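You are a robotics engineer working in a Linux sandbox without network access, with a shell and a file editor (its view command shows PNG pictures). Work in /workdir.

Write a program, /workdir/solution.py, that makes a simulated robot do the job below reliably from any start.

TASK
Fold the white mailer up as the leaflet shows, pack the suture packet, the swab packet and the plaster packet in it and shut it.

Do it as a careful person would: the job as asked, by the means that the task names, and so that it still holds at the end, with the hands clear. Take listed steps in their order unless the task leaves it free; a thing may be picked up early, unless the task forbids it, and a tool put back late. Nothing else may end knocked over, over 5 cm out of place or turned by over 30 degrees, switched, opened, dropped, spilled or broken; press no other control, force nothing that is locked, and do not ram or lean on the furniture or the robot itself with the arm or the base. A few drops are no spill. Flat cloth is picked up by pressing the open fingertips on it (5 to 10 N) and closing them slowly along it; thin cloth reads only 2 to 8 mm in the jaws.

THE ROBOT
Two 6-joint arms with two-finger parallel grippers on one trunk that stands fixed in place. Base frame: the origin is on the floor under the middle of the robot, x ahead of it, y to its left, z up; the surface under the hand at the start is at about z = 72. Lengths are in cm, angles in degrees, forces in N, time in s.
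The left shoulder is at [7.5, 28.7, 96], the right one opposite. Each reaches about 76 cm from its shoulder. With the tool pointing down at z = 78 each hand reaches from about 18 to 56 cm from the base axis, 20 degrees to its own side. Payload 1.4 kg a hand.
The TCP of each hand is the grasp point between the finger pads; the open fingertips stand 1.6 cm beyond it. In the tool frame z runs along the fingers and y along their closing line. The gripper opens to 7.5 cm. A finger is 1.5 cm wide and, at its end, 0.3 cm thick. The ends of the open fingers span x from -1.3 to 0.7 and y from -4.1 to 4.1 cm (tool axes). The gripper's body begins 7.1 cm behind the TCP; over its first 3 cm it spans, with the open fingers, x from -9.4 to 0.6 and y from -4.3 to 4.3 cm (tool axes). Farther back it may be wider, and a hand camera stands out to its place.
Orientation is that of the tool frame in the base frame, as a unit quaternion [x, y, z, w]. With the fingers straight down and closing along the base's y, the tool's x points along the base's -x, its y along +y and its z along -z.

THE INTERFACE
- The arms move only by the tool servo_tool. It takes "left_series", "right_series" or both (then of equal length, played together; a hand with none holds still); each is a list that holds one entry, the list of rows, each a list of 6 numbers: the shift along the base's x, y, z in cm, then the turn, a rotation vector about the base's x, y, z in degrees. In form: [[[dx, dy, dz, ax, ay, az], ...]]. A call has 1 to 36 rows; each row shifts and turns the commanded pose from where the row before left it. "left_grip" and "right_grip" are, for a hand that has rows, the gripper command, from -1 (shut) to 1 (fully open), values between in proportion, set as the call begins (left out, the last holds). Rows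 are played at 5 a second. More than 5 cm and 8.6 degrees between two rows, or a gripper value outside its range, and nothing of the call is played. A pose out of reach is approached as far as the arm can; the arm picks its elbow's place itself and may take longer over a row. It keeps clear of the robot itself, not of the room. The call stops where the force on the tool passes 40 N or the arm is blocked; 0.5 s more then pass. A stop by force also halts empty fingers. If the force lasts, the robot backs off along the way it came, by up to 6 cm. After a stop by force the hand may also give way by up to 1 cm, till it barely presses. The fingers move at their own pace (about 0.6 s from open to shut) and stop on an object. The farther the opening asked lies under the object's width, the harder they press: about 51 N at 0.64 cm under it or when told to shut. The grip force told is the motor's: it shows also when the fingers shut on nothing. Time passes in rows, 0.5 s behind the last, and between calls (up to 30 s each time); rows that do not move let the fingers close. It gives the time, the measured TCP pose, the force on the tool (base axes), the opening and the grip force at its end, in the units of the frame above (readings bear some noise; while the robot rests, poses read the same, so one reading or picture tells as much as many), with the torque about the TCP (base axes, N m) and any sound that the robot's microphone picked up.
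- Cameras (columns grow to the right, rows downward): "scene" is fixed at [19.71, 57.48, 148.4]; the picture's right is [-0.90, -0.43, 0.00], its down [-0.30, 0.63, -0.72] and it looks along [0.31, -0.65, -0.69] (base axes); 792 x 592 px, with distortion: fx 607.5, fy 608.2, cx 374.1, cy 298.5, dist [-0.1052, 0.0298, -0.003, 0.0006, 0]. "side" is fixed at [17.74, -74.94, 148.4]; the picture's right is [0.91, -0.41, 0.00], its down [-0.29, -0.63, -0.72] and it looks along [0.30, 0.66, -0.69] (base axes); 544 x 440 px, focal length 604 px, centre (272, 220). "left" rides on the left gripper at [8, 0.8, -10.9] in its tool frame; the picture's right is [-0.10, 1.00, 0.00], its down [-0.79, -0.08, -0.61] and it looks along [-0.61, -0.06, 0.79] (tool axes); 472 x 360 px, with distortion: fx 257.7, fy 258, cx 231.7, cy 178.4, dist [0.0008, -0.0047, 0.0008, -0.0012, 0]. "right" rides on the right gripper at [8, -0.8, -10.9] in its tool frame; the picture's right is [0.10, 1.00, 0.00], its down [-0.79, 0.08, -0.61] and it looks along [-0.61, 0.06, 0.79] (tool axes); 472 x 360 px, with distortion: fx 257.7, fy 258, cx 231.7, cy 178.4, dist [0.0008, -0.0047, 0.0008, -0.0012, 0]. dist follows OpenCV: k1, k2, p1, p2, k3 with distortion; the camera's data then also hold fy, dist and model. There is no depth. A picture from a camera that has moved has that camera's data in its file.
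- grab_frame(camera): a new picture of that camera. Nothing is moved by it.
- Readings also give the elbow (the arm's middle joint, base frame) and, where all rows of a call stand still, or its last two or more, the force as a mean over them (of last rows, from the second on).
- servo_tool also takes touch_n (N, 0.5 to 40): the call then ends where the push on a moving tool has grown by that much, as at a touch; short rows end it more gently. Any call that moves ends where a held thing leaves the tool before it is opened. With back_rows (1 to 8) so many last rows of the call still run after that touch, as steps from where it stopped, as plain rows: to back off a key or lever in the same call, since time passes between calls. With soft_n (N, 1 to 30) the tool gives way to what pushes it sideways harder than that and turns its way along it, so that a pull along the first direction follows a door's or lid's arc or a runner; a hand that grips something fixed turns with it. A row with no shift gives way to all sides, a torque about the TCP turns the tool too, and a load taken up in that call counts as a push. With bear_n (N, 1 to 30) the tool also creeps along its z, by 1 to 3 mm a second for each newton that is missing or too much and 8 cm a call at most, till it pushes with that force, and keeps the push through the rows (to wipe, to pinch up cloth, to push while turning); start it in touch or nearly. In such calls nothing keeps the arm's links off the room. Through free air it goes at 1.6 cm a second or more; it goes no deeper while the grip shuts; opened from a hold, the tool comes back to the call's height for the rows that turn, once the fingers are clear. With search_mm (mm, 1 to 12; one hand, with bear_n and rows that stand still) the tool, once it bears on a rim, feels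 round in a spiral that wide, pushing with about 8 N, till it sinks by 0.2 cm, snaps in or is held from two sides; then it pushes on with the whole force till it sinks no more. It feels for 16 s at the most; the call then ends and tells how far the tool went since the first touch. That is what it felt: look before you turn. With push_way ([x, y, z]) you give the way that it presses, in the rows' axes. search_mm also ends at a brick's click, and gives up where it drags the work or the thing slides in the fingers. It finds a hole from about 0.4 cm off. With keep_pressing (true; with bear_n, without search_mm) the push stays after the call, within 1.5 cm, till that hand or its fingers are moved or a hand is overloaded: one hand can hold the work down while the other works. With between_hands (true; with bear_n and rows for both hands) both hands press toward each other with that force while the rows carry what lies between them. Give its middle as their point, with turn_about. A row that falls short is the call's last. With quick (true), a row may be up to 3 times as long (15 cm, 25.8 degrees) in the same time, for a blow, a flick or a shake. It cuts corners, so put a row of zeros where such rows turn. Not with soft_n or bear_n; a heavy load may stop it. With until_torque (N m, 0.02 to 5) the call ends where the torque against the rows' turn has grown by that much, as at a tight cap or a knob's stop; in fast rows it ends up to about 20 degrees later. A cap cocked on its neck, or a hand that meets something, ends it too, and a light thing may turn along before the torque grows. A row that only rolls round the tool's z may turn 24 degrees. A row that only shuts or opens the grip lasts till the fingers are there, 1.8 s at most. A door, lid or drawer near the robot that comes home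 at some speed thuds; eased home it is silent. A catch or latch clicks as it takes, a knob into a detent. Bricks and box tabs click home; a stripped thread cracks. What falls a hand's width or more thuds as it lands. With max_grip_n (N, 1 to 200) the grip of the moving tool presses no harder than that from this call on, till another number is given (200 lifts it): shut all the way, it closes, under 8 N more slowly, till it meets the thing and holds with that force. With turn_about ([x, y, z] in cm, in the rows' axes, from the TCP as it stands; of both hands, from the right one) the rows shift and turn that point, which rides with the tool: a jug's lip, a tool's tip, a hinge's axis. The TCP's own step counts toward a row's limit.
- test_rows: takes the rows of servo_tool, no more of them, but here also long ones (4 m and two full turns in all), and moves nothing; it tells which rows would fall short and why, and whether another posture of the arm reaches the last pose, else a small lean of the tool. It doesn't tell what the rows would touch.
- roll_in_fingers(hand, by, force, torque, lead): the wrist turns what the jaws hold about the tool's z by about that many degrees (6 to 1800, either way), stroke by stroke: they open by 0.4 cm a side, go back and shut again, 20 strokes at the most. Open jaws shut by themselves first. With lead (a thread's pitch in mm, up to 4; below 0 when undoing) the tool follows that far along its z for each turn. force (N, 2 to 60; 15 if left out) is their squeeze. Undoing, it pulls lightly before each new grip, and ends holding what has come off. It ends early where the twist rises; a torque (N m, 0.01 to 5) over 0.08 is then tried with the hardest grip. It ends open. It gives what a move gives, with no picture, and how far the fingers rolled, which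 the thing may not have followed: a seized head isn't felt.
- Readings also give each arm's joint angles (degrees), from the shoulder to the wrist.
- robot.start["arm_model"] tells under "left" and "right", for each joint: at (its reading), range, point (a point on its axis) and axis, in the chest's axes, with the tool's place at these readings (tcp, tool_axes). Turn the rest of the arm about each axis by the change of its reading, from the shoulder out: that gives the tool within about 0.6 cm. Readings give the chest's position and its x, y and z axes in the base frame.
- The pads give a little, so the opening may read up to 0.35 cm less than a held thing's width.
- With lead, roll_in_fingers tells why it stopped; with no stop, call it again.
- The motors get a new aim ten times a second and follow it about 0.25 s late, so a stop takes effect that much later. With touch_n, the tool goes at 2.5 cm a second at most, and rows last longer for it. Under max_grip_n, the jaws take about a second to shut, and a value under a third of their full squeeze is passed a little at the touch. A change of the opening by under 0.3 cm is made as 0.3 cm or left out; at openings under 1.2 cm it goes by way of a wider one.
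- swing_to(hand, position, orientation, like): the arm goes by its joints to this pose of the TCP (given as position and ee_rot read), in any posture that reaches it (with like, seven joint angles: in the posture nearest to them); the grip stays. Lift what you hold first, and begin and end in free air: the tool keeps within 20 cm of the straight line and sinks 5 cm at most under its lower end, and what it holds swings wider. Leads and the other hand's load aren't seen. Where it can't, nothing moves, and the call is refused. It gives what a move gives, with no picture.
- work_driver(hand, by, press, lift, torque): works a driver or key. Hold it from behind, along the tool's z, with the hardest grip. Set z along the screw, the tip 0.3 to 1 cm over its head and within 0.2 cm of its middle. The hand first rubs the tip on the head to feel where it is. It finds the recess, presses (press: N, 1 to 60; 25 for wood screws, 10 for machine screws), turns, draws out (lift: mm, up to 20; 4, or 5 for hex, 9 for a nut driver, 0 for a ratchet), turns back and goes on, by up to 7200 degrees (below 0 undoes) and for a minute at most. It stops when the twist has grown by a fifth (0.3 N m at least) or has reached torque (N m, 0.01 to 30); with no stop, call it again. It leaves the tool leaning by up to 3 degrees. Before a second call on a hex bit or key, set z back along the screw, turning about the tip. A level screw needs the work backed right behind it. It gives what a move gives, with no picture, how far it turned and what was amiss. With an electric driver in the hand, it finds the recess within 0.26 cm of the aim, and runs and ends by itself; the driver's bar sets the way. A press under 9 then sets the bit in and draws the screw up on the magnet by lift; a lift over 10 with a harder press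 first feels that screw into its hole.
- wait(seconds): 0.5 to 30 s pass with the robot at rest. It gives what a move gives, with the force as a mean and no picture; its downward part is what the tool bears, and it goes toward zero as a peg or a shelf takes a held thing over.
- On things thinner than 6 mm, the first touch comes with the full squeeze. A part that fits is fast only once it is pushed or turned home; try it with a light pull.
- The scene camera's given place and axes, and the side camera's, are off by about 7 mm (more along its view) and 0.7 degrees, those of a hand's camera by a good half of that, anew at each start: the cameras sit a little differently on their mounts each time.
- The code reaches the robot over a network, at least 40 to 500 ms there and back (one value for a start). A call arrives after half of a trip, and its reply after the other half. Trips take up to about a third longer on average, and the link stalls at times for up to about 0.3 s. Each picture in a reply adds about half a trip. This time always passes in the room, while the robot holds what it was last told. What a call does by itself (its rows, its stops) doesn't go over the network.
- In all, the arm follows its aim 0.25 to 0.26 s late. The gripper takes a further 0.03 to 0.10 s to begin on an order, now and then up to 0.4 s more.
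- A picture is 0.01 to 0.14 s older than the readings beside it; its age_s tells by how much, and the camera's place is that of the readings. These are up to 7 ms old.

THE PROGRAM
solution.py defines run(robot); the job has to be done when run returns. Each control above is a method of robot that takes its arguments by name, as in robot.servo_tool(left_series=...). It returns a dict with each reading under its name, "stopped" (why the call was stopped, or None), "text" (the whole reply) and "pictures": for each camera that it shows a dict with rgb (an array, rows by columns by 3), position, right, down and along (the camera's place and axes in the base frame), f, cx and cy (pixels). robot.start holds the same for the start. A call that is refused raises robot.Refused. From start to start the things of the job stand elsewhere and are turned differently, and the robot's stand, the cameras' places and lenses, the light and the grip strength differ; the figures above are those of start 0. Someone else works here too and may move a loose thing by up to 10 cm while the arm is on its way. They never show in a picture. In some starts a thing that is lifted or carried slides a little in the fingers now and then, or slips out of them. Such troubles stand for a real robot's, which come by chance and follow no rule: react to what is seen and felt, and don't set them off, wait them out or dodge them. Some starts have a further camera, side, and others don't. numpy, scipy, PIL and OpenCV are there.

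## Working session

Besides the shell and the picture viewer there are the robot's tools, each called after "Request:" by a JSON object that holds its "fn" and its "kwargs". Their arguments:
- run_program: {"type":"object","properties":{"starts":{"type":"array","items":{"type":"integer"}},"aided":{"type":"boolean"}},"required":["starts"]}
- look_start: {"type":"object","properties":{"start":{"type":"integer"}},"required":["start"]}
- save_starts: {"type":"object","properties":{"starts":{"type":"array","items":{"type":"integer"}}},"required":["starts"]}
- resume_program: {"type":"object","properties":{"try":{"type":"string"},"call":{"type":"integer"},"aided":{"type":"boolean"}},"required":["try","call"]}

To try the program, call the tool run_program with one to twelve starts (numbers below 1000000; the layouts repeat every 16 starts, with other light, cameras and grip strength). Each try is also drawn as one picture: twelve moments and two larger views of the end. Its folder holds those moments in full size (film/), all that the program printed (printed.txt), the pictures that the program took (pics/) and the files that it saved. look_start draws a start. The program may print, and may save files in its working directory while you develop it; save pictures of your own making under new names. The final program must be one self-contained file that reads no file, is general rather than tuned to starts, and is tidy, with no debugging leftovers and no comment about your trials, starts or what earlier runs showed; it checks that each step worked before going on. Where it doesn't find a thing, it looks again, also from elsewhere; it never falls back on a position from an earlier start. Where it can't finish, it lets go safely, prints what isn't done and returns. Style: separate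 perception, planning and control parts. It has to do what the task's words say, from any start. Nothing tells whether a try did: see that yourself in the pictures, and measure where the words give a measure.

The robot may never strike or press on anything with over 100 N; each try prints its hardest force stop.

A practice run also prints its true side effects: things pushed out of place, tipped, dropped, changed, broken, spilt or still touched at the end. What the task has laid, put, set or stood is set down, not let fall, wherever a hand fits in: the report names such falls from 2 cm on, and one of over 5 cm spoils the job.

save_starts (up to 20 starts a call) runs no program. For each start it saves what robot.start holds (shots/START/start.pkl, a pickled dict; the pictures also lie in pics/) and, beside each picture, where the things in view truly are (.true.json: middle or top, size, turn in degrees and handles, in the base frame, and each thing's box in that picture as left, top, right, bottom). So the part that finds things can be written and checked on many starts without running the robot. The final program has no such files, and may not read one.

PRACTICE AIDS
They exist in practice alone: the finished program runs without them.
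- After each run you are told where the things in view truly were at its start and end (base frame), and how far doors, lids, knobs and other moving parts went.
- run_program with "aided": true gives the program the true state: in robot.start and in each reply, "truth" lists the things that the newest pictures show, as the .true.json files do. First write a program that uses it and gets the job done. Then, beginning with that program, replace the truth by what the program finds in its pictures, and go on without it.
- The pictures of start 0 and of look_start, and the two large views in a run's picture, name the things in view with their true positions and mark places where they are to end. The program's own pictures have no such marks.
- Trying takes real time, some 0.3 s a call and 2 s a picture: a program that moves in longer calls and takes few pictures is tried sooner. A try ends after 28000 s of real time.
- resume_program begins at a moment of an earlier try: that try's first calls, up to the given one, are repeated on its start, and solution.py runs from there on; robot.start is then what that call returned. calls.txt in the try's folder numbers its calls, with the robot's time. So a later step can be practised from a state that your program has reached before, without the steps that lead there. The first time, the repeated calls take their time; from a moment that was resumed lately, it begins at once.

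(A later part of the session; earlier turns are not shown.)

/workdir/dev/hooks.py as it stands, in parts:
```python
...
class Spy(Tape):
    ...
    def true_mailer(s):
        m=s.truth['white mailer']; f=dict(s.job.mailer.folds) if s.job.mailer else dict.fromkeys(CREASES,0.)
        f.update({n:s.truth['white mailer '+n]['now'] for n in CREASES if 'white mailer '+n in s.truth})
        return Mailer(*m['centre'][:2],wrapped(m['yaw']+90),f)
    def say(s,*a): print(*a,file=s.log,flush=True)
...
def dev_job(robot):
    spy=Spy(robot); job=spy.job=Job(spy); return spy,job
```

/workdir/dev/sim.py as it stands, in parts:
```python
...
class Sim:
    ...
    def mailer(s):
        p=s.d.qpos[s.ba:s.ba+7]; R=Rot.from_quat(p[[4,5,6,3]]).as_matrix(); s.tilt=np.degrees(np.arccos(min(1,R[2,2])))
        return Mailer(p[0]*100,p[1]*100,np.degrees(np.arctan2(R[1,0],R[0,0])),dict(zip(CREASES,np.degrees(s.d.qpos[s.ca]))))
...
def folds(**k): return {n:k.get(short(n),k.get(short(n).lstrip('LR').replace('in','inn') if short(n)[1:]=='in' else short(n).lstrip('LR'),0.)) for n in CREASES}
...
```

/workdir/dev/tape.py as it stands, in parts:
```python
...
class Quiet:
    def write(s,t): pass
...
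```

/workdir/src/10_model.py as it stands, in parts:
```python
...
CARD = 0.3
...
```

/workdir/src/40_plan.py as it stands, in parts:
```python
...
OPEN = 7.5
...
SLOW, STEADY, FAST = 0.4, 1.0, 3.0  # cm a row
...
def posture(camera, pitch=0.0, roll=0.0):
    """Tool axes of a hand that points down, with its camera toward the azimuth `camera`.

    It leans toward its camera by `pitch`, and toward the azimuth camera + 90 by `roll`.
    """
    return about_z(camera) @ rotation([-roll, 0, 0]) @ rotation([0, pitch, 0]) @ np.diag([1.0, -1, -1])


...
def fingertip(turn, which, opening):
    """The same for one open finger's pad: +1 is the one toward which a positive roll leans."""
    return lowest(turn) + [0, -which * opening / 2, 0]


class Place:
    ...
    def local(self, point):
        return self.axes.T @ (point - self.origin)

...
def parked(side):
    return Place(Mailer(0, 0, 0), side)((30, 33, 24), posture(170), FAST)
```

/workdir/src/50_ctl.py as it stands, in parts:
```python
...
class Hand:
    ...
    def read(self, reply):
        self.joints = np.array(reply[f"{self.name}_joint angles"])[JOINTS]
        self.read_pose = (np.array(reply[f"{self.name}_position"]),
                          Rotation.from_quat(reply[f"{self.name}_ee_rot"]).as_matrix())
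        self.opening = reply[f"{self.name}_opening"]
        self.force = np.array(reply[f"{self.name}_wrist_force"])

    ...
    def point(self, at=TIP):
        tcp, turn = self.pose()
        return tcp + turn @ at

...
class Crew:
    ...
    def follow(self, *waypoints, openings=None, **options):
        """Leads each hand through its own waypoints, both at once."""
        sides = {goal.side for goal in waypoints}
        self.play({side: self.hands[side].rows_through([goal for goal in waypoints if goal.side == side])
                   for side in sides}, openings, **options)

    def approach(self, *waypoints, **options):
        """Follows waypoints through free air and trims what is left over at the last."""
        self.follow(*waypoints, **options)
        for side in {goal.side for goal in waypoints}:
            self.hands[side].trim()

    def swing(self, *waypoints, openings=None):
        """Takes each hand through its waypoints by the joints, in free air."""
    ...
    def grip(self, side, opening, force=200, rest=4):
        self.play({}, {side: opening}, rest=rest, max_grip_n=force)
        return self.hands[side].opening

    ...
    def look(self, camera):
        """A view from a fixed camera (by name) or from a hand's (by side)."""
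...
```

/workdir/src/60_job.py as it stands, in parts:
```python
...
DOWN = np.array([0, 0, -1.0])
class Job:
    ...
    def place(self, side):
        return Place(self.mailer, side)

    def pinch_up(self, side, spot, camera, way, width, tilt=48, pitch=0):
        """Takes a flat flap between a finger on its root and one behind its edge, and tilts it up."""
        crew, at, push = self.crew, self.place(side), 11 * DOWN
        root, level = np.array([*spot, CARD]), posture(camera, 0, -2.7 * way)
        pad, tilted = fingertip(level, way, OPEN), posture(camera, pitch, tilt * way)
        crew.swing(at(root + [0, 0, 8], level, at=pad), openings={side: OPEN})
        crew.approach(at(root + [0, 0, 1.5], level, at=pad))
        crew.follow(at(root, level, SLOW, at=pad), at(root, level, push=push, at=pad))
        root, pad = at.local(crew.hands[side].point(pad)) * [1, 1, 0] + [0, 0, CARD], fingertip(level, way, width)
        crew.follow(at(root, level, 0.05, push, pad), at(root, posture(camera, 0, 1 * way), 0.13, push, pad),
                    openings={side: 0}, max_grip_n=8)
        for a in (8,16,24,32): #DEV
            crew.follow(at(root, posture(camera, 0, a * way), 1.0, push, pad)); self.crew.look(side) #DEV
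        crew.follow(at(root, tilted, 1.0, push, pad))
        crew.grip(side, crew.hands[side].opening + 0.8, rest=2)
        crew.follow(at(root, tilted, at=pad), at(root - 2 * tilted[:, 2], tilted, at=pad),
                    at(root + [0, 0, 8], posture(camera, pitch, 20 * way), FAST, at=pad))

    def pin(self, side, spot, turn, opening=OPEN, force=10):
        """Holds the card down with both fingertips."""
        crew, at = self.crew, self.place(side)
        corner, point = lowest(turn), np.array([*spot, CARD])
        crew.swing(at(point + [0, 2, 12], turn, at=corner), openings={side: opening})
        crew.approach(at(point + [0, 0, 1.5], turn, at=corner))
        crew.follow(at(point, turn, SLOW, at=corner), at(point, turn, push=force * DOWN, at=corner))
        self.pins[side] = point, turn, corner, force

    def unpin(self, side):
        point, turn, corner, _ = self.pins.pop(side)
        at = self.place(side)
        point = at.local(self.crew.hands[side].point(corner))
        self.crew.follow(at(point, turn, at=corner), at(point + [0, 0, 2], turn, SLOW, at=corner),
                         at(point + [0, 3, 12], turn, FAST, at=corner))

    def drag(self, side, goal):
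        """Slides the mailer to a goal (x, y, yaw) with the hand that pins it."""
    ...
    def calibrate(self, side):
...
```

```bash
cd /workdir && cat src/30_see.py dev/tape.py dev/lg.sh dev/load.py build.py dev/mos.py
```

```text
# ======================================================================================
# Perception: cameras, and the mailer's edges in their pictures
# ======================================================================================

class View:
    """A picture and its camera. A hand's view also keeps the arm's readings."""

    def __init__(self, picture):
        self.rgb = np.asarray(picture["rgb"])
        self.lens = np.array([[picture["f"], 0, picture["cx"]],
                              [0, picture.get("fy", picture["f"]), picture["cy"]], [0, 0, 1]])
        self.distortion = np.array(picture.get("dist", np.zeros(5)), float)
        self.position = self.read_position = np.array(picture["position"], float)
        self.axes = self.read_axes = unit([picture["right"], picture["down"], picture["along"]])
        self.read_pose = self.joints = self.moving = None
        self.grey = cv2.GaussianBlur(self.rgb.astype(np.float32).mean(2), (0, 0), 0.6)
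        self.blocked = cv2.dilate(np.uint8(cv2.GaussianBlur(self.grey, (0, 0), 2.5) < 70), np.ones((7, 7)))

    def project(self, points):
        local = (points - self.position) @ self.axes.T
        x, y = np.moveaxis(local[..., :2] / np.maximum(local[..., 2:], 0.5), -1, 0)
        k1, k2, p1, p2, _ = self.distortion
        r2 = np.minimum(x * x + y * y, 2)
        scale = 1 + k1 * r2 + k2 * r2 * r2
        bent = np.stack([x * scale + 2 * p1 * x * y + p2 * (r2 + 2 * x * x),
                         y * scale + 2 * p2 * x * y + p1 * (r2 + 2 * y * y)], -1)
        return bent * np.diag(self.lens)[:2] + self.lens[:2, 2]

    def rays(self, pixels):
        flat = cv2.undistortPoints(np.array(pixels, float).reshape(-1, 1, 2), self.lens, self.distortion)[:, 0]
        return np.c_[flat, np.ones(len(flat))] @ self.axes

    def onto_level(self, pixels, z):
        rays = self.rays(pixels)
        return self.position + rays * (z - self.position[2]) / rays[:, 2:]

    def shows(self, pixels, margin=3):
        return ((pixels >= margin) & (pixels < np.array(self.grey.shape[::-1]) - 1 - margin)).all(-1)

    def move(self, change):
        self.position, self.axes = self.position + change[:3], self.axes @ rotation(change[3:]).T


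def sampled(image, pixels, order=1):
    return map_coordinates(image, [pixels[..., 1], pixels[..., 0]], order=order, mode="nearest")


def edge_samples():
    """Points along all outlines of the flat blank: their panel, place and outward direction."""
    names, points, outward = [], [], []
    for name, panel in PANELS.items():
        for a, b in zip(panel.outline, np.roll(panel.outline, -1, 0)):
            length = np.linalg.norm(b - a)
            for share in (steps(0.3, length - 0.3, 0.45) / length if length > 0.9 else []):
                u, v = a + share * (b - a)
                on_notch, on_tab = u < -11.6 and abs(v) < 1.3, abs(v) > 22.4 and 1.7 < abs(u) < 4
                if not on_notch and not on_tab:
                    names.append(name)
                    points.append((u, v, CARD / 2))
                    outward.append(((b - a)[1] / length, (a - b)[0] / length, 0))
    return np.array([list(PANELS).index(name) for name in names]), np.array(points), np.array(outward)


EDGE_PANEL, EDGE_POINT, EDGE_OUTWARD = edge_samples()


def carried_by(crease, name):
    return name == crease or name != "floor" and carried_by(crease, PANELS[name].parent)


CARRIED = np.array([[carried_by(crease, name) for crease in CREASES] for name in PANELS])


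def first_hits(frames, eye, targets):
    """For rays from the eye through the targets: the first panel met (-1: none), and at what share of the way."""
    nearest, met = np.full(len(targets), np.inf), np.full(len(targets), -1)
    for index, (name, (turn, shift)) in enumerate(frames.items()):
        start, rays = (eye - shift) @ turn, (targets - eye) @ turn
        share = ((CARD if start[2] > CARD / 2 else 0) - start[2]) / np.where(rays[:, 2] == 0, 1e-9, rays[:, 2])
        spots, outline = start[:2] + share[:, None] * rays[:, :2], PANELS[name].outline
        inward = unit(np.roll(outline, -1, 0) - outline) @ [[0, 1], [-1, 0]]
        hit = (share > 0) & (share < nearest) & (spots @ inward.T > (outline * inward).sum(1) - 0.02).all(1)
        nearest[hit], met[hit] = share[hit], index
    return met, nearest


class Outline:
    """The edges of the mailer that a view should show."""

    def __init__(self, view, mailer):
        frames = mailer.panel_frames()
        turns, shifts = (np.array(items) for items in zip(*frames.values()))
        turn, normal = turns[EDGE_PANEL], turns[EDGE_PANEL, :, 2]
        points = np.einsum("nij,nj->ni", turn, EDGE_POINT) + shifts[EDGE_PANEL]
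        outward = np.einsum("nij,nj->ni", turn, EDGE_OUTWARD)
        facing = (unit(view.position - points) * normal).sum(1)
        points = points + np.sign(facing)[:, None] * normal * CARD / 2
        pixels = view.project(points)
        own, _ = first_hits(frames, view.position, points - 0.1 * outward)
        clear = (own == EDGE_PANEL) & (np.abs(facing) > 0.15) & view.shows(pixels)
        clear &= (points - view.position) @ view.axes[2] > 2
        self.on_table = np.ones(len(points), bool)
        for beyond in (0.25, 0.6):
            behind, _ = first_hits(frames, view.position, points + beyond * outward)
            clear &= (behind < 0) | (np.abs((turns[behind, :, 2] * normal).sum(1)) < cosd(30))
            self.on_table &= behind < 0
        along = view.project(points + 0.05 * np.cross(normal, outward)) - pixels
        across = along[clear] @ [[0, 1], [-1, 0]]
        across *= ((view.project(points + 0.05 * outward) - pixels)[clear] * across).sum(1, keepdims=True)
        self.view, self.panel, self.on_table = view, EDGE_PANEL[clear], self.on_table[clear]
        self.points, self.pixels, self.across = points[clear], pixels[clear], unit(across + 1e-12)

    def contrast(self, offsets):
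        """How much each point's surroundings look like its edge, at these offsets across it."""
        spots = self.pixels[:, None] + offsets[None, :, None] * self.across[:, None]
        inner, outer = (sampled(self.view.grey, spots + way * self.across[:, None]) for way in (-0.75, 0.75))
        drop = np.where(self.on_table[:, None], inner - outer, np.abs(inner - outer))
        return drop * (sampled(self.view.blocked, spots, 0) == 0) * (np.maximum(inner, outer) > 100)

    def match(self, span):
        """The offset of the likeliest edge within the span (px) from each point, and whether there is one."""
        offsets = np.arange(-span, span + 0.01, 0.25)
        contrast = self.contrast(offsets)
        best = (contrast * np.exp(-0.5 * (offsets / span) ** 2)).argmax(1)
        return offsets[best], contrast[np.arange(len(best)), best] > np.where(self.on_table, 12, 7)

    def gradients(self, mailer):
        """How the points move across their edges (px) with the mailer's place, its folds and the camera."""
        by_point = np.stack([((self.view.project(self.points + 0.01 * axis) - self.pixels) * self.across).sum(1)
                             for axis in np.eye(3)], 1) / 0.01

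        def by_turn(pivot):
            return np.radians(np.cross(self.points - pivot, by_point))

        frames, by_folds = mailer.panel_frames(), []
        for name in CREASES:
            (turn, shift), panel = frames[name], PANELS[name]
            by_folds.append(by_turn(turn @ [*panel.crease, CARD / 2] + shift) @ turn @ [*panel.axis, 0])
        return (np.c_[by_point[:, :2], by_turn(mailer.origin)[:, 2], np.transpose(by_folds) * CARRIED[self.panel]],
                -np.c_[by_point, by_turn(self.view.position)])


@dataclass
class Fit:
    mailer: Mailer
    support: np.ndarray     # for each panel, how many points of its edges were found
    expected: np.ndarray    # ... and how many should have been in sight
    covariance: np.ndarray  # of the place, the folds and each view's camera

    @property
    def share(self):
        return self.support.sum() / max(self.expected.sum(), 1)


def fit_edges(views, mailer, spans, place=(0, 0), folds=0, camera=(0, 0)):
    """Moves the mailer and the views' cameras, within these spreads, till the edges match the pictures."""
    spread = np.r_[place[0], place[0], place[1], np.broadcast_to(folds, len(CREASES)),
                   np.tile(np.repeat(camera, 3), len(views))] + 1e-4
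    own, change = 3 + len(CREASES), np.zeros(len(spread))
    for span in spans:
        rows, misses, support, expected = [], [], np.zeros(len(PANELS)), np.zeros(len(PANELS))
        for index, view in enumerate(views):
            outline = Outline(view, mailer)
            offsets, found = outline.match(span)
            row = np.zeros((len(offsets), len(spread)))
            row[:, :own], row[:, own + 6 * index:own + 6 * index + 6] = outline.gradients(mailer)
            rows.append(row[found])
            misses.append(offsets[found])
            np.add.at(support, outline.panel, found & (np.abs(offsets) < 1.3))
            np.add.at(expected, outline.panel, sampled(view.blocked, outline.pixels, 0) == 0)
        rows, misses, step = np.vstack(rows), np.concatenate(misses), np.zeros(len(spread))
        for scale in np.array([1, 0.5, 0.3, 0.2, 0.2]) * span:
            weights = 1 / (1 + ((misses - rows @ step) / scale) ** 2) / max(1, scale) ** 2
            covariance = np.linalg.inv(rows.T * weights @ rows + np.diag(spread ** -2))
            step = covariance @ (rows.T @ (weights * misses) - change / spread ** 2)
        change += step
        mailer = Mailer(mailer.x + step[0], mailer.y + step[1], mailer.yaw + step[2],
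                        {name: mailer.folds[name] + more for name, more in zip(CREASES, step[3:])})
        for view, move in zip(views, step[own:].reshape(-1, 6)):
            view.move(move)
    return Fit(mailer, support, expected, covariance)


def aim_roughly(view, mailer, reach=8):
    """Turns a view's camera, by up to `reach` about each axis, to where the mailer's outline fits best."""
    outline = Outline(view, mailer)
    pixels, across = outline.pixels[outline.on_table], outline.across[outline.on_table]
    smooth = cv2.GaussianBlur(view.grey, (0, 0), 3)
    slope = np.dstack(np.gradient(smooth)[::-1]) * (cv2.dilate(view.blocked, np.ones((9, 9))) == 0)[..., None]
    slope /= np.linalg.norm(slope, axis=2, keepdims=True) + 1.5
    rays = (outline.points[outline.on_table] - view.position) @ view.axes.T
    turns = np.array(np.meshgrid(steps(-reach, reach, 0.8), steps(-reach, reach, 0.8), steps(-reach, reach, 2)))
    turns = turns.reshape(3, -1).T
    turned = np.einsum("ni,kij->knj", rays, Rotation.from_rotvec(turns, degrees=True).as_matrix())
    spots = np.rint(turned[..., :2] / turned[..., 2:] * view.lens[0, 0] + view.lens[:2, 2]).astype(int)
    inside = view.shows(spots)
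    spots[~inside] = 0
    score = (-(slope[spots[..., 1], spots[..., 0]] * across).sum(2) * inside).sum(1)
    view.move(np.r_[0, 0, 0, turns[score.argmax()] @ view.axes])


def calibrate_arm(arm, views, blank):
    """Fits an arm's errors to its camera's views of the flat blank; tells how many views agree."""
    for rough in (True, False):
        sightings = []
        for view in views:
            view.position, view.axes = arm.true_camera(view)
            if rough:
                aim_roughly(view, blank)
            fit = fit_edges([view], blank, (16, 12, 8, 5, 3, 3) if rough else (8, 5, 3, 3), camera=(1.5, 4))
            if fit.share > 0.6 and fit.support.sum() > 50:
                sightings.append((view, view.position, view.axes, fit.covariance[-6:, -6:]))
        misfits = arm.calibrate(sightings)
    return np.count_nonzero(misfits < 3)


"""Records every call; on a resumed try, replays the recorded replies first (dev/resume.txt: '<run dir> <call>')."""
from scipy.spatial.transform import Rotation as Rot
import pickle, cv2, numpy as np, os, sys
def pack(r):
    r=dict(r); r['pictures']={c:dict(p,rgb=cv2.imencode('.png',np.ascontiguousarray(p['rgb']))[1]) for c,p in r.get('pictures',{}).items()}; return r
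def unpack(r):
    r=dict(r); r['pictures']={c:dict(p,rgb=cv2.imdecode(p['rgb'],1)) for c,p in r['pictures'].items()}; return r
def load(run):
    out=[]
    with open(f'/workdir/runs/{run}/tape.pkl','rb') as f:
        while True:
            try: out.append(pickle.load(f))
            except EOFError: return out
class Quiet:
    def write(s,t): pass
    def flush(s): pass
class Tape:
    def __init__(s,robot):
        s.robot=robot; s.Refused=robot.Refused; s.old=[]; s.n=0; s.f=open('tape.pkl','wb'); s.out=sys.stdout
        if robot.start.get('t',1)>0:
            run,n=open('/workdir/dev/resume.txt').read().split(); s.old=load(run)[:int(n)+1]; s.start=unpack(s.old[0][2]); sys.stdout=Quiet()
        else: s.start=robot.start
        pickle.dump(('start',{},pack(s.start)),s.f); s.warned=False; s.sum={}
    def __getattr__(s,name):
        def call(**a):
            s.n+=1
            if s.n<len(s.old):
                n0,a0,r=s.old[s.n]
                same=n0==name and a0.keys()==a.keys() and all(np.shape(a0[k])==np.shape(a[k]) and (np.allclose(a0[k],a[k],atol=.02) if not isinstance(a[k],str) else a0[k]==a[k]) for k in a)
                if not same and not s.warned: s.out.write(f'TAPE DIFFERS at call {s.n}\n'); s.warned=True
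                if n0!=name: raise RuntimeError(f'tape has {n0} at call {s.n}, not {name}')
                for i,b in enumerate((a0,a)):
                    for k in b:
                        if k.endswith('series'):
                            p,R=s.sum.get((k,i),(0,Rot.identity()))
                            for row in np.array(b[k][0]): p=p+row[:3]; R=Rot.from_rotvec(row[3:],degrees=True)*R
                            s.sum[k,i]=p,R
                if s.n==len(s.old)-1: sys.stdout=s.out
                pickle.dump((n0,a0,r),s.f); return unpack(r)
            for k in a:
                if (k,0) in s.sum and (k,1) in s.sum:
                    (p0,R0),(p1,R1)=s.sum.pop((k,0)),s.sum.pop((k,1)); row=np.array(a[k][0][0])
                    a[k][0][0]=np.r_[row[:3]+p1-p0,(Rot.from_rotvec(row[3:],degrees=True)*R1*R0.inv()).as_rotvec(degrees=True)].tolist()
            r=getattr(s.robot,name)(**a); pickle.dump((name,a,pack(r)),s.f); s.f.flush(); return r
        return call
#!/bin/bash
# lg.sh first [last] : log of the newest run
d=${RUN:-$(ls -td /workdir/runs/*/ | head -1)}
awk -v a=${1:-0} -v b=${2:-9999} '($1>=a && $1<=b) || $1 !~ /^[0-9]/' $d/log.txt | grep -v "look<\|swing<locate\|swing<calib\|^cal " | sed 's/follow<//; s/ \+/ /g; s/\[ /[/g; s/ \]/]/g; s/| |/|/' | cut -c1-260
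"""exec the src parts into one namespace for offline tests"""
import glob,sys
sys.path.insert(0,'/workdir/dev')
for _f in sorted(glob.glob('/workdir/src/[0-9]*.py')): exec(compile(open(_f).read(),_f,'exec'),globals())
np.set_printoptions(precision=2,suppress=True,linewidth=200)
def overlay(view,mailer,span=3,k=2):
    im=cv2.resize(view.rgb[:,:,::-1],None,fx=k,fy=k,interpolation=cv2.INTER_CUBIC); o=Outline(view,mailer); off,f=o.match(span)
    for p,a,b in zip(o.pixels,off,f): cv2.circle(im,tuple(np.int32(((p+.5)*k-.5)*16)),20,(0,200,0) if b and abs(a)<1.3 else (0,0,255),-1,16,4)
    return im
"""python3 build.py [experiment.py]: solution.py from src/ (with the dev hooks and an experiment if given)."""
import glob,sys
s=''.join(open(f).read().rstrip('\n')+'\n\n\n' for f in sorted(glob.glob('/workdir/src/[0-9]*.py'))).rstrip('\n')+'\n'
if len(sys.argv)>1: s+=open('/workdir/dev/hooks.py').read()+'\n'+open(sys.argv[1]).read()
open('/workdir/solution.py','w').write(s)
import sys,cv2,numpy as np,os
def mosaic(files,out,cols=3,w=520):
    ims=[]
    for f in files:
        im=cv2.imread(f) if isinstance(f,str) else f
        im=cv2.resize(im,(w,int(w*0.76)),interpolation=cv2.INTER_CUBIC if im.shape[1]<w else cv2.INTER_AREA)
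        if isinstance(f,str): cv2.putText(im,os.path.basename(f)[:-4],(4,16),0,0.5,(0,0,255),1)
        ims.append(im)
    while len(ims)%cols: ims.append(ims[0]*0)
    cv2.imwrite(out,np.vstack([np.hstack(ims[i:i+cols]) for i in range(0,len(ims),cols)]))
if __name__=='__main__':
    mosaic(sys.argv[3:],'/workdir/tmp/m.png',int(sys.argv[1]),int(sys.argv[2]))
```

```bash
cd /workdir && cat dev/sim.py; cat runs/023_start3/log.txt | tail -40; ls runs/023_start3 runs/023_start3/pics
```

```text
"""Own MuJoCo stand-in of robot + mailer, for designing moves. Sim(start, mailer) acts as `robot`."""
import mujoco, pickle, copy
from load import *
import geo
from scipy.spatial.transform import Rotation as Rot
ST=pickle.load(open('/workdir/shots/10/start.pkl','rb'))
def f(v): return ' '.join(f'{x:.5f}' for x in np.ravel(v))
def short(n): return n.replace('white mailer ','').replace('right ','R').replace('left ','L').replace(' wall','').replace('wall ','').replace('front ear','fe').replace('back ear','be').replace('lid wing','wing').replace(' flap','').replace('outer','out').replace('inner','in')
def clen(n): return {'front':18.2,'back':18.2,'lid':16.7,'tuck':15.8,'fe':5.5,'be':5.5,'out':10.8,'top':10.3,'in':10.3,'wing':9.5}[short(n).lstrip('LR')]
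PACK={'suture':(9.5,4.8),'swab':(7,5.4),'plaster':(8.5,4.2)}
class Sim:
    class Refused(Exception): pass
    def __init__(s,mailer,q0=None,packets={},mu=1.3,lag=.5):
        s.arm={h:Arm(ST,g) for h,g in(('left',1),('right',-1))}; A='';B='';ACT='';EQ=''; s.verts={}
        def mesh(name,v,extra):
            nonlocal A
            A+=f'<mesh name="{name}" vertex="{f(v/100)}"/>'; s.verts[name]=v
            return f'<geom name="{name}" type="mesh" mesh="{name}" {extra}/>'
        for h,a in s.arm.items():
            P=geo.arm_parts(geo.KIN[h],h,a.home,0); on={1:['upper'],2:['fore','elbow'],3:['j4','l4','j5'],4:[],5:['plate','motor','crank','bar','cam']}
            ex=f'contype="2" conaffinity="0" priority="1" mass="0.001" condim="3" friction="{mu}"'
            for i in range(6):
                B+=f'<body name="{h}{i}" gravcomp="1"><inertial pos="{f(a.points[i]/100)}" mass=".05" diaginertia=".001 .001 .001"/><joint name="{h}{i}" pos="{f(a.points[i]/100)}" axis="{f(a.axes[i])}" armature="{STIFFNESS[i]*.002}" damping="{STIFFNESS[i]*.08}" frictionloss="{STIFFNESS[i]*np.radians(FRICTION_LAG[i])*lag}" solreffriction=".004 1" solimpfriction=".99 .999 .001"/>'
                for k in on.get(i,[]): B+=mesh(f'{h[0]}.{k}',P[k],ex)
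                ACT+=f'<position name="{h}{i}" joint="{h}{i}" kp="{STIFFNESS[i]}"/>'
            for sg,n in((1,'fa'),(-1,'fb')):
                B+=f'<body name="{h}{n}" gravcomp="1"><inertial pos="{f(a.tcp/100)}" mass=".03" diaginertia="1e-5 1e-5 1e-5"/><joint name="{h}{n}" type="slide" axis="{f(sg*a.tool[:,1])}" range="0 .0375" armature=".3" damping="20"/>'+''.join(mesh(f'{h[0]}.{n}{j}',P[f'{n}{j}'],ex) for j in range(4))+'</body>'
            B+='</body>'*6; ACT+=f'<position name="{h}g" joint="{h}fa" kp="16000" kv="100" forcerange="-100 100"/>'; EQ+=f'<joint joint1="{h}fa" joint2="{h}fb" solref=".004 1" solimp=".99 .999 .001"/>'
        def panel(n):
            p=PANELS[n]; o=p.outline
            x=f'<body name="{short(n)}">'+('<freejoint name="box"/>' if n=='floor' else f'<joint name="{short(n)}" pos="{f([p.crease[0]/100,p.crease[1]/100,.0015])}" axis="{f([*p.axis,0])}" range="-30 154" armature="2e-5" damping="{clen(n)*3e-4}" stiffness=".5"/>')
            ex='contype="1" conaffinity="3" density="150" friction=".45" condim="3"'
            if short(n) in('Lin','Rin'): o=o-[0,.08]*np.sign(o)*(np.abs(o)>20)
            if len(o)==4 and 'inner' not in n:
                lo,hi=o.min(0),o.max(0); s.verts[short(n)]=np.array([[*a,z] for a in o for z in(0,.3)])
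                x+=f'<geom name="{short(n)}" type="box" pos="{f([*(lo+hi)/200,.0015])}" size="{f([*(hi-lo)/200,.0015])}" {ex}/>'
            else: x+=mesh(short(n),np.array([[*a,z] for a in o for z in(0,.3)]),ex)
            return x+''.join(panel(c) for c in CREASES if PANELS[c].parent==n)+'</body>'
        B+=panel('floor')
        for n,(x,y,yaw) in packets.items():
            L,W=PACK[n]; s.verts[n]=geo.boxv([-L/2,L/2],[-W/2,W/2],[-.8,.8]); B+=f'<body name="{n}" pos="{x/100} {y/100} .728" euler="0 0 {yaw}"><freejoint/><geom name="{n}" type="box" size="{L/200} {W/200} .008" mass=".015" contype="1" conaffinity="3" friction=".5"/></body>'
        s.m=m=mujoco.MjModel.from_xml_string(f'<mujoco><option timestep=".002" integrator="implicitfast" cone="elliptic" impratio="20"/><default><geom solref=".004 1" solimp=".97 .999 .0005"/></default><asset>{A}</asset><worldbody><geom name="table" type="plane" pos="0 0 .72" size="2 2 .1" contype="1" conaffinity="3" friction=".45"/>{B}</worldbody><actuator>{ACT}</actuator><equality>{EQ}</equality></mujoco>')
        s.d=d=mujoco.MjData(m); adr=lambda n:m.joint(n).qposadr[0]
        s.ja={h:[adr(f'{h}{i}') for i in range(6)] for h in s.arm}; s.ca=np.array([adr(short(n)) for n in CREASES]); s.cj=np.array([m.joint(short(n)).id for n in CREASES]); s.ba=adr('box')
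        s.My=np.array([clen(n)*.007 for n in CREASES]); s.rest=np.array([mailer.folds[n] for n in CREASES],float); s.top=np.where(s.rest>0,np.minimum(s.rest/.55+10,154),10.); s.locked=set()
        d.qpos[s.ca]=np.radians(s.rest); d.qpos[s.ba:s.ba+7]=[*mailer.origin/100,cosd(mailer.yaw/2),0,0,sind(mailer.yaw/2)]
        s.q={};s.cmd={};s.g={};s.gt={}
        for h,g in(('left',1),('right',-1)):
            w=parked(g); a=s.arm[h]; s.q[h]=a.solve(w.point-w.turn@TIP,w.turn,np.array(ST[h+'_joint angles'])[JOINTS]); s.cmd[h]=a.pose(s.q[h]); s.g[h]=s.gt[h]=7.5
            d.qpos[s.ja[h]]=np.radians(s.q[h]-a.home); d.qpos[adr(h+'fa')]=d.qpos[adr(h+'fb')]=.0375
        s.n=0; s.film=[]; s.touch={}; s.guard=[]; s.tick(); s.start=dict(ST,**s.reply())
    def mailer(s):
        p=s.d.qpos[s.ba:s.ba+7]; R=Rot.from_quat(p[[4,5,6,3]]).as_matrix(); s.tilt=np.degrees(np.arccos(min(1,R[2,2])))
        return Mailer(p[0]*100,p[1]*100,np.degrees(np.arctan2(R[1,0],R[0,0])),dict(zip(CREASES,np.degrees(s.d.qpos[s.ca]))))
    def tick(s):
        m,d=s.m,s.d; th=np.degrees(d.qpos[s.ca]); s.rest+=.55*np.maximum(th-s.top,0); s.top=np.maximum(s.top,th)
        s.rest+=np.maximum(th-s.rest-10,0)*.02*.008*(th>s.top-8)
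        k=s.My/np.radians(np.maximum(.45*s.top+5.5,10)); rest=s.rest.copy()
        for side in(1,-1):
            i=[CREASES.index(part(side,n)) for n in('outer wall','wall top','inner wall')]
            if side not in s.locked and abs(th[i[0]]-90)<7 and abs(th[i].sum()-270)<6: s.locked.add(side); s.sound='click'
            if side in s.locked: k[i]=3; rest[i]=90
        m.jnt_stiffness[s.cj]=k; m.qpos_spring[s.ca]=np.radians(rest)
        for h,a in s.arm.items():
            i=m.actuator(h+'0').id; d.ctrl[i:i+6]=np.radians(s.q[h]-a.home); s.g[h]+=np.clip(s.gt[h]-s.g[h],-.2,.2); d.ctrl[i+6]=s.g[h]/200-(.003 if s.g[h]<.01 else 0)
        mujoco.mj_step(m,d,10)
    def note(s):
        m,d=s.m,s.d; F=np.zeros(6); tot={}
        for i,c in enumerate(d.contact):
            a,b=sorted(m.geom(g).name for g in c.geom); 
            if '.' in b: a,b=b,a
            if '.' in a or s.all and 'table' not in(a,b):
                mujoco.mj_contactForce(m,d,i,F); tot[a+'>'+b]=tot.get(a+'>'+b,0)+np.linalg.norm(F[:3])
        for k,v in tot.items():
            if v>.05: s.touch[k]=max(s.touch.get(k,0),v)
        s.film.append((s.n,d.qpos.copy()))
        if s.watch and len(s.film)%s.every==0:
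            M=s.mailer(); t=' '.join(f'{k}:{v:.1f}' for k,v in tot.items() if v>.05 and k[0] in s.who)
            if t: print('    ',s.n,f'{M.x:.1f} {M.yaw:.1f} T{s.tilt:.0f}',' '.join(f'{short(n)}={v:.0f}' for n,v in M.folds.items() if short(n) in s.watch),t)
    watch=(); every=2; who='l'
    all=False; check=True
    def reply(s,**more):
        r=dict(stopped=None,t=s.d.time,pictures={},**more)
        if getattr(s,'sound',None): r['sound']=s.sound; s.sound=None
        for h,a in s.arm.items():
            q=np.degrees(s.d.qpos[s.ja[h]])+a.home; p,R=a.pose(q)
            r.update({h+'_position':p,h+'_ee_rot':Rot.from_matrix(R).as_quat(),h+'_joint angles':np.insert(q,2,0),h+'_opening':round(s.d.joint(h+'fa').qpos[0]*200,2),h+'_wrist_force':np.zeros(3),h+'_grasp_force':0})
        return r
    def servo_tool(s,max_grip_n=None,**a):
        s.n+=1; s.touch={}; s.guard=[]; H=[h for h in s.arm if h+'_series' in a]; n=len(a[H[0]+'_series'][0]); worst=[(9,),(9,)]; more={}
        for h in H:
            if h+'_grip' in a: s.gt[h]=(a[h+'_grip']+1)*3.75
            if max_grip_n: s.m.actuator(h+'g').forcerange=np.array([-2,2])*min(max_grip_n,51)
        for i in range(n):
            q0=dict(s.q); q1=dict(s.q)
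            for h in H:
                r=np.array(a[h+'_series'][0][i]); s.cmd[h]=s.cmd[h][0]+r[:3],rotation(r[3:])@s.cmd[h][1]
                q=s.arm[h].solve(*s.cmd[h],s.q[h])
                if q is None: more['out of reach']=1
                else: q1[h]=q
            for t in np.arange(1,11)/10: s.q={h:q0[h]+t*(q1[h]-q0[h]) for h in q0}; s.tick()
            s.note()
            if s.check and (i%3==0 or i==n-1):
                A={h:geo.arm_parts(geo.KIN[h],h,s.q[h],s.g[h]) for h in s.q}
                worst[0]=min(worst[0],geo.nearest(A['left'],A['right'],3),key=lambda x:x[0])
                for h in H: worst[1]=min(worst[1],geo.nearest({k:v for k,v in A[h].items() if k!='upper'},{'beam':geo.BEAM},3),key=lambda x:x[0])
        s.guard=[f'GUARD {w[0]:.1f} {w[1]} {w[2]}' for w in worst if w[0]<2.5]
        for _ in range(25): s.tick()
        s.note(); return s.reply(**more)
    def wait(s,seconds):
        s.n+=1; s.touch={}; s.guard=[]
        for _ in range(int(seconds*50)): s.tick()
        s.note(); return s.reply()
    def picture(s,qpos,eye,at=(0,0,6),f=620,W=400,H=310):
        m=s.m; d=mujoco.MjData(m); d.qpos[:]=qpos; mujoco.mj_kinematics(m,d); parts=[]; c=np.r_[qpos[s.ba:s.ba+2]*100,72]
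        for n,v in s.verts.items():
            if n[2:] in('upper','elbow','fore'): continue
            b=m.geom(n).bodyid[0]; col=(200,140,110) if n[:2]=='l.' else (110,180,110) if n[:2]=='r.' else (170,220,255) if n[1:] in('fe','be','wing') else (255,230,200) if n[1:] in('in','top') else (60,60,230) if n in PACK else (250,250,250)
            parts.append((v@d.xmat[b].reshape(3,3).T+d.xpos[b]*100,col))
        return geo.draw(geo.vcam(c+eye,c+at,f,W,H),parts)
    def strip(s,first=0,last=10**9,k=8,eye=(-42,8,34),cols=4,**kw):
        fr=[x for x in s.film if first<=x[0]<=last]; ims=[]
        for i in np.linspace(0,len(fr)-1,k).astype(int):
            im=s.picture(fr[i][1],np.array(eye),**kw); cv2.putText(im,str(fr[i][0]),(4,16),0,.5,(0,0,255),1); ims.append(im)
        cv2.imwrite('/workdir/tmp/m.png',np.vstack([np.hstack(ims[i:i+cols]) for i in range(0,k,cols)]))
def folds(**k): return {n:k.get(short(n),k.get(short(n).lstrip('LR').replace('in','inn') if short(n)[1:]=='in' else short(n).lstrip('LR'),0.)) for n in CREASES}
def make(mailer,verbose=True,noise=0,seed=0,lag=.5,**kw):
    "a Job on a fresh sim, located by the truth"
    import load
    load.SAG[:]=0; load.FLEX[:]=0; load.BACKLASH[:]=0
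    sim=Sim(mailer,lag=1,**kw); job=Job(sim); rng=np.random.default_rng(seed); last={}
    def locate(*a,**k):
        m=sim.mailer(); e=rng.normal(size=3)*noise*[.5,.5,2]; job.mailer=Mailer(m.x+e[0],m.y+e[1],m.yaw+e[2],{n:v+rng.normal()*noise*8 for n,v in m.folds.items()})
    for hand in job.crew.hands.values(): hand.arm.errors[12:15]=rng.normal(size=3)*noise; hand.arm.errors[3:6]=rng.normal(size=3)*noise
    job.locate=locate; locate(); take=job.crew.take
    def logged(r):
        m=sim.mailer(); ch={n:v for n,v in m.folds.items() if abs(v-last.get(n,mailer.folds[n]))>2}; last.update(ch)
        if verbose and (ch or sim.touch or sim.guard): print(f"{sim.n} t{r['t']:.0f} box {m.x:.1f} {m.y:.1f} {m.yaw:.1f}{' TILT%.0f'%sim.tilt if sim.tilt>2 else ''} |",' '.join(f'{short(n)}={v:.0f}' for n,v in ch.items()),'|',' '.join(f'{k}:{v:.1f}' for k,v in sim.touch.items()),*sim.guard,r.get('sound',''))
        take(r)
    job.crew.take=logged
    return sim,job
44 t123 follow<pinch_up box 36.0 1.5 0 |  | l [-8.5  6.8 -0.1] e[-0.2  0.3 -0.2] r[ 0.7 -0.   0.1] F[  0   0 -13] op7.5
45 t127 follow<pinch_up box 35.9 1.4 0 | front=5 | l [-8.2  6.9  0.2] e[-0.   0.1 -0.2] r[0.4 0.  0.1] F[  2  -1 -12] op7.0
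46 t128 follow<pinch_up box 35.9 1.4 0 | front=13 | l [-8.3  7.   0.6] e[-0.1  0.1 -0.1] r[0.7 0.1 0.1] F[  4  -1 -10] op6.9
47 t0 look<pinch_up box 35.9 1.4 0 | 
48 t131 follow<pinch_up box 35.9 1.4 0 | front=3 | l [-7.9  6.9  1. ] e[ 0.1 -0.  -0.3] r[ 0.   0.3 -0.3] F[ 1  0 -9] op5.3
49 t0 look<pinch_up box 35.8 1.4 0 | 
50 t133 follow<pinch_up box 35.3 1.4 1 |  | l [-6.6  6.8  0.7] e[ 0.6 -0.2 -1. ] r[-0.7 -1.1 -0.7] F[ 3 -2 -3] op1.7
51 t0 look<pinch_up box 35.3 1.4 1 | 
52 t135 follow<pinch_up box 35.1 1.4 1 |  | l [-6.4  6.7  0.5] e[ 0.3 -0.3 -1.6] r[-1.4 -1.1 -1.2] F[ 5 -2 -5] op0.0
53 t0 look<pinch_up box 35.1 1.4 1 | 
54 t138 follow<pinch_up box 35.4 1.7 1 |  | l [-5.9  6.7  0.9] e[ 0.6 -0.  -1.9] r[-0.5 -2.7 -1.5] F[ 4  0 -5] op0.0
55 t139 grip<pinch_up box 35.4 1.7 1 |  | l [-6.3  6.7  1.2] e[ 0.3  0.  -1.6] r[-0.6 -1.5 -1.5] F[ 4 -1 -5] op0.8
56 t142 follow<pinch_up box 35.4 1.7 1 |  | l [-7.4  6.6  9.5] e[-0.  -0.1  0. ] r[-0.4  0.4  0. ] F[-4  0  0] op0.8
57 t144 swing<locate box 35.4 1.7 1 |  | l [ 0.8 20.8 15.1] e[-0.1  0.   0.1] r[0.3 0.2 0.1] F[-3  2  0] op7.5
58 t0 look<locate box 35.4 1.7 1 | 
59 t148 swing<locate box 35.4 1.7 1 |  | l [-2.8 19.8 16. ] e[ 0.3 -0.1  0. ] r[-0.  -0.4 -0.2] F[-3  1  0] op7.5
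60 t0 look<locate box 35.4 1.7 1 | 
61 t153 swing<pin box 35.4 1.7 1 |  | r [-0.1 20.2 12.3] e[-0.   0.1 -0.2] r[-0.   0.4  0.1] F[ 0  0 -2] op7.5
62 t156 follow<approach box 35.4 1.7 1 |  | r [-0.2 18.   2.1] e[-0.2 -0.1 -0. ] r[-0.3  0.6  0.2] F[-1  0 -2] op7.5
63 t158 follow<pin box 35.4 1.7 1 |  | r [-0.3 17.9  0.9] e[-0.3 -0.2  0.3] r[-0.7  0.2  0.2] F[  2  -1 -16] op7.5
64 t161 swing<<module> box 35.4 1.7 1 |  | l [ 8.  12.9  9.9] e[ 0.  -0.1  0. ] r[-0.3 -0.3 -0. ] F[3 0 0] op7.5
65 t163 swing<pinch_up box 35.4 1.7 1 |  | l [ 7.9 10.6  8.3] e[-0.2 -0.1  0.2] r[ 0.1 -0.  -0.3] F[ 4 -3  0] op7.5
66 t166 follow<approach box 35.4 1.7 1 |  | l [ 8.  10.7  1.7] e[ 0.  -0.1  0.1] r[ 0.  -0.2 -0.1] F[ 0  0 -3] op7.5
67 t168 follow<pinch_up box 35.4 1.7 1 |  | l [ 8.  10.9  0.1] e[ 0.   0.1 -0.1] r[ 0.6 -0.4  0.2] F[  2   0 -13] op7.5
68 t172 follow<pinch_up box 35.4 1.7 0 | back=3 Lbe=4 | l [ 7.8 10.9  0.2] e[ 0.2 -0.1 -0.1] r[-0.2 -0.3  0.1] F[-3  1 -9] op6.8
69 t174 follow<pinch_up box 35.4 1.7 0 | back=9 Lbe=11 | l [ 7.8 10.9  0.6] e[ 0.3 -0.1 -0.1] r[-0.3 -0.4  0. ] F[-4  2 -9] op6.8
70 t0 look<pinch_up box 35.4 1.7 0 | 
71 t176 follow<pinch_up box 35.4 1.7 0 | back=0 Lbe=0 | l [ 7.2 10.9  0.8] e[-0.2 -0.1 -0.4] r[-0.6  0.2  0.4] F[-2  1 -5] op4.7
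72 t0 look<pinch_up box 35.4 1.7 0 | 
73 t178 follow<pinch_up box 35.6 1.7 0 |  | l [ 6.  11.   0.5] e[-1.1  0.  -1.2] r[-0.6  2.2  0.1] F[-2  2 -4] op1.5
74 t0 look<pinch_up box 35.6 1.7 0 | 
75 t180 follow<pinch_up box 35.6 1.8 0 |  | l [ 5.5 11.1  0.3] e[-1.3  0.2 -1.8] r[-0.8  3.1 -0.2] F[-3  2 -3] op0.0
76 t0 look<pinch_up box 35.6 1.8 0 | 
77 t183 follow<pinch_up box 35.6 1.8 0 |  | l [ 4.8 11.4  0.5] e[-1.4  0.5 -2.4] r[-0.4  4.7 -0.8] F[-2  1 -6] op0.0
78 t184 grip<pinch_up box 35.6 1.8 0 |  | l [ 5.  11.3  0.8] e[-1.2  0.4 -2.1] r[-0.3  3.7 -0.6] F[-2  1 -6] op0.8
79 t187 follow<pinch_up box 35.6 1.8 0 |  | l [ 7.3 10.9  9.4] e[ 0.2  0.  -0.1] r[ 0.1 -0.5  0.3] F[ 4 -2  0] op0.8
80 t189 swing<locate box 35.6 1.8 0 |  | l [-0.6 21.1 14.8] e[-0.1  0.1 -0.3] r[0.3 0.2 0.2] F[-3  2  0] op7.5
81 t0 look<locate box 35.6 1.8 0 | 
82 t192 swing<locate box 35.6 1.8 0 |  | l [-4.3 19.9 15.9] e[ 0.2  0.  -0.1] r[-0.3 -0.2  0.1] F[-2  0 -1] op7.5
83 t0 look<locate box 35.6 1.8 0 | 
runs/023_start3:
calls.txt
film
film.png
log.txt
pics
printed.txt
solution.py
tape.pkl

runs/023_start3/pics:
065_left.json
065_left.png
067_left.json
067_left.png
069_left.json
069_left.png
072_left.json
072_left.png
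078_left.json
078_left.png
080_left.json
080_left.png
093_left.json
093_left.png
095_left.json
095_left.png
097_left.json
097_left.png
099_left.json
099_left.png
105_left.json
105_left.png
108_left.json
108_left.png
```

View /workdir/start0/pics/000_scene.png

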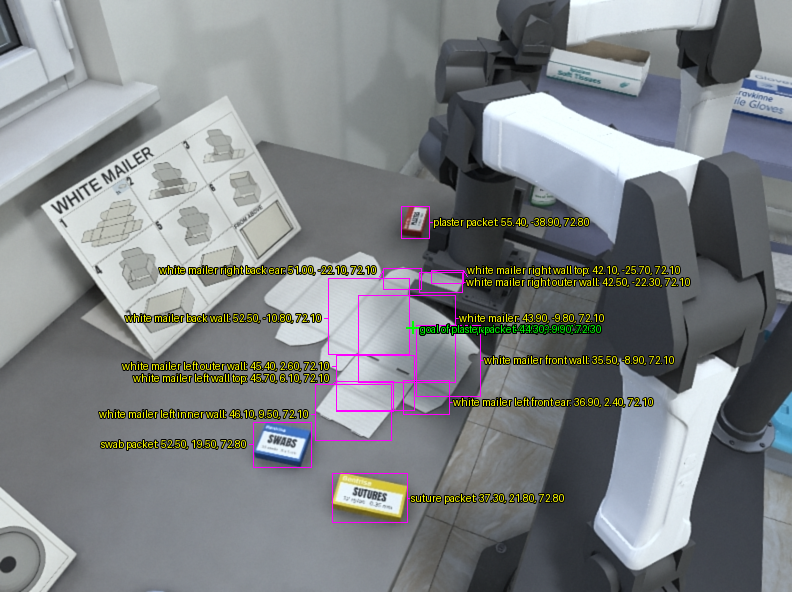

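```bash
cd /workdir && python3 - <<'E'
import re
s=open('src/60_job.py').read()
a=s.index('    def pinch_up'); b=s.index('    def pin(self')
s=s[:a]+'''    def pinch_up(self, side, spot, camera, way, width, tilt=48, pitch=0, press=18, squeeze=14, dip=3.5):
        """Takes a flat flap between a finger on its root and one behind its edge, and tilts it up."""
        crew, at, push = self.crew, self.place(side), press * DOWN
        root, level = np.array([*spot, CARD]), posture(camera, 0, -dip * way)
        pad, tilted = fingertip(level, way, OPEN), posture(camera, pitch, tilt * way)
        crew.swing(at(root + [0, 0, 8], level, at=pad), openings={side: OPEN})
        crew.approach(at(root + [0, 0, 1.5], level, at=pad))
        crew.follow(at(root, level, SLOW, at=pad), at(root, level, push=push, at=pad))
        root, pad = at.local(crew.hands[side].point(pad)) * [1, 1, 0] + [0, 0, CARD], fingertip(level, way, width)
        crew.follow(at(root, level, 0.1, push, pad), openings={side: 0}, max_grip_n=squeeze, rest=3)
        if crew.hands[side].opening > 5.8:
            crew.follow(at(root, tilted, 1.0, push, pad))
        held = crew.hands[side].opening > 5.5
        crew.grip(side, crew.hands[side].opening + 0.8, rest=2)
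        turn = tilted if held else level
        crew.follow(at(root, turn, at=pad), at(root - 2 * turn[:, 2], turn, at=pad),
                    at(root + [0, 0, 8], posture(camera, pitch, 20 * way), FAST, at=pad))
        return held

'''+s[b:]
open('src/60_job.py','w').write(s)
E
cat > dev/e1.py <<'E'
def run(robot):
    spy,job=dev_job(robot); crew=job.crew
    def locate(side=None):
        if side:
            at=job.place(side)
            for p,t in(((0,21,15),posture(90,15)),((-4,20,16),posture(135,10))): crew.swing(at(p,t),openings={side:OPEN}); crew.look(side)
        job.mailer=spy.true_mailer()
    try:
        locate(); crew.swing(parked(1),parked(-1))
        for side in(1,-1): spy.say('cal',job.calibrate(side),crew.hands[side].arm.errors)
        job.pin(1,(0,0),posture(180)); job.drag(1,np.array([37,0,0.])); job.unpin(1); locate(1)
        crew.swing(job.place(1)((-8,8,12),posture(90,25)))
        P=[dict(press=18,squeeze=13,dip=3.5),dict(press=25,squeeze=19,dip=4),dict(press=25,squeeze=13,dip=5)]
        for k in P:
            spy.say('try',k); job.pinch_up(1,(-4.6,6.5),90,-1,7.0,45,20,**k); locate()
            if job.mailer.folds['front wall']>10: break
        crew.swing(job.place(1)((8,13,10),posture(90,30)))
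        for k in P:
            spy.say('try',k); job.pinch_up(1,(4.3,10.8),90,1,6.9,**k); locate()
            if job.mailer.folds['back wall']>10: break
    except Trouble as e: print('TROUBLE',e)
E
python3 build.py dev/e1.py; cat dev/resume.txt
```

```text
021_start3 41
```

Request:
{"fn": "resume_program", "kwargs": {"try": "runs/021_start3", "call": 41, "aided": true}}

```text
start 3: the program ran to its end; ended at 195 s after 27 calls; force stops 0; side effects: kit box left back ear is still touched; kit box left side is still touched; picture: runs/024_start3/film.png
truly, at the start (base frame, cm): white mailer middle [35.3, 5.6, 72.1], turned -92.0 degrees; suture packet middle [37.5, 37.2, 72.8], turned 17.0 degrees; white mailer inside top [35.7, 5.6, 72.3], turned -92.0 degrees; swab packet middle [58.9, 28.5, 72.8], turned -123.0 degrees; plaster packet middle [42.7, -40.2, 72.8], turned -45.0 degrees; suture hank middle [33.8, 58.1, 75.7], turned -90.0 degrees; suture hank middle [33.8, 55.1, 75.7], turned -90.0 degrees; suture hank middle [33.8, 61.1, 75.7], turned -90.0 degrees; suture hank middle [33.8, 52.1, 75.7], turned -90.0 degrees; suture hank middle [33.8, 49.1, 75.7], turned -90.0 degrees; suture hank middle [33.8, 46.1, 75.7], turned -90.0 degrees; hank block middle [33.8, 53.5, 73.4], turned -90.0 degrees; white mailer right front ear middle [26.6, -5.5, 72.1], turned to -0.0 degrees (shut 90.0, open 0.0); domed lid middle [48.3, 55.0, 75.5], turned -90.0 degrees; white mailer right outer wall middle [34.9, -6.9, 72.1], turned to -0.0 degrees (shut 90.0, open 0.0); white mailer right wall top middle [34.8, -10.4, 72.1], turned to 0.0 degrees (shut 90.0, open 0.0)
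truly, at the end (base frame, cm): white mailer middle [36.9, 2.3, 72.5], turned -94.0 degrees; suture packet middle [37.5, 37.2, 72.8], turned 17.0 degrees; white mailer inside top [37.3, 2.3, 72.6], turned -94.0 degrees; swab packet middle [58.9, 28.5, 72.8], turned -123.0 degrees; plaster packet middle [42.7, -40.2, 72.8], turned -45.0 degrees; white mailer left back ear middle [44.5, 13.3, 74.8], turned to 9.0 degrees (shut 90.0, open 0.0); white mailer left outer wall middle [37.8, 14.8, 72.1], turned to 1.8 degrees (shut 90.0, open 0.0); white mailer left wall top middle [38.0, 18.3, 72.2], turned to 0.2 degrees (shut 90.0, open 0.0); white mailer left lid wing middle [49.6, 12.3, 81.6], turned to 0.0 degrees (shut 90.0, open 0.0); white mailer left inner wall middle [38.3, 21.7, 72.2], turned to 0.0 degrees (shut 90.0, open 0.0); white mailer back wall middle [44.1, 1.9, 75.1], turned to 55.8 degrees (shut 90.0, open 0.0); white mailer left front ear middle [29.8, 14.3, 73.7], turned to 0.7 degrees (shut 90.0, open 0.0); white mailer lid middle [48.9, 1.8, 81.9], turned to -1.5 degrees (shut 90.0, open 0.0); white mailer front wall middle [28.9, 2.9, 74.1], turned to 31.8 degrees (shut 90.0, open 0.0); white mailer tuck flap middle [53.6, 1.7, 88.4], turned to 0.0 degrees (shut 90.0, open 0.0); white mailer right back ear middle [43.2, -9.4, 75.3], turned to 0.0 degrees (shut 90.0, open 0.0)
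truly, parts that move: white mailer right front ear turns from 90 (shut) to 0 (open) degrees: -0 at the start, -0 to -0 on the way, 0 at the end; white mailer right outer wall turns from 90 (shut) to 0 (open) degrees: -0 at the start, -0 to 0.1 on the way, 0.1 at the end; white mailer right wall top turns from 90 (shut) to 0 (open) degrees: 0 at the start, 0 to 0 on the way, 0 at the end; white mailer left front ear turns from 90 (shut) to 0 (open) degrees: 0 at the start, 0 to 0.7 on the way, 0.7 at the end; white mailer left outer wall turns from 90 (shut) to 0 (open) degrees: 0 at the start, 0 to 2 on the way, 1.8 at the end; white mailer front wall turns from 90 (shut) to 0 (open) degrees: 0 at the start, 0 to 67.2 on the way, 31.8 at the end; white mailer left wall top turns from 90 (shut) to 0 (open) degrees: -0 at the start, -0 to 0.2 on the way, 0.2 at the end; white mailer left inner wall turns from 90 (shut) to 0 (open) degrees: -0 at the start, -0 to -0 on the way, 0 at the end
TAPE DIFFERS at call 34
TROUBLE stopped in row 15 (left hand): the arm was blocked; the commanded pose is now the measured one
```

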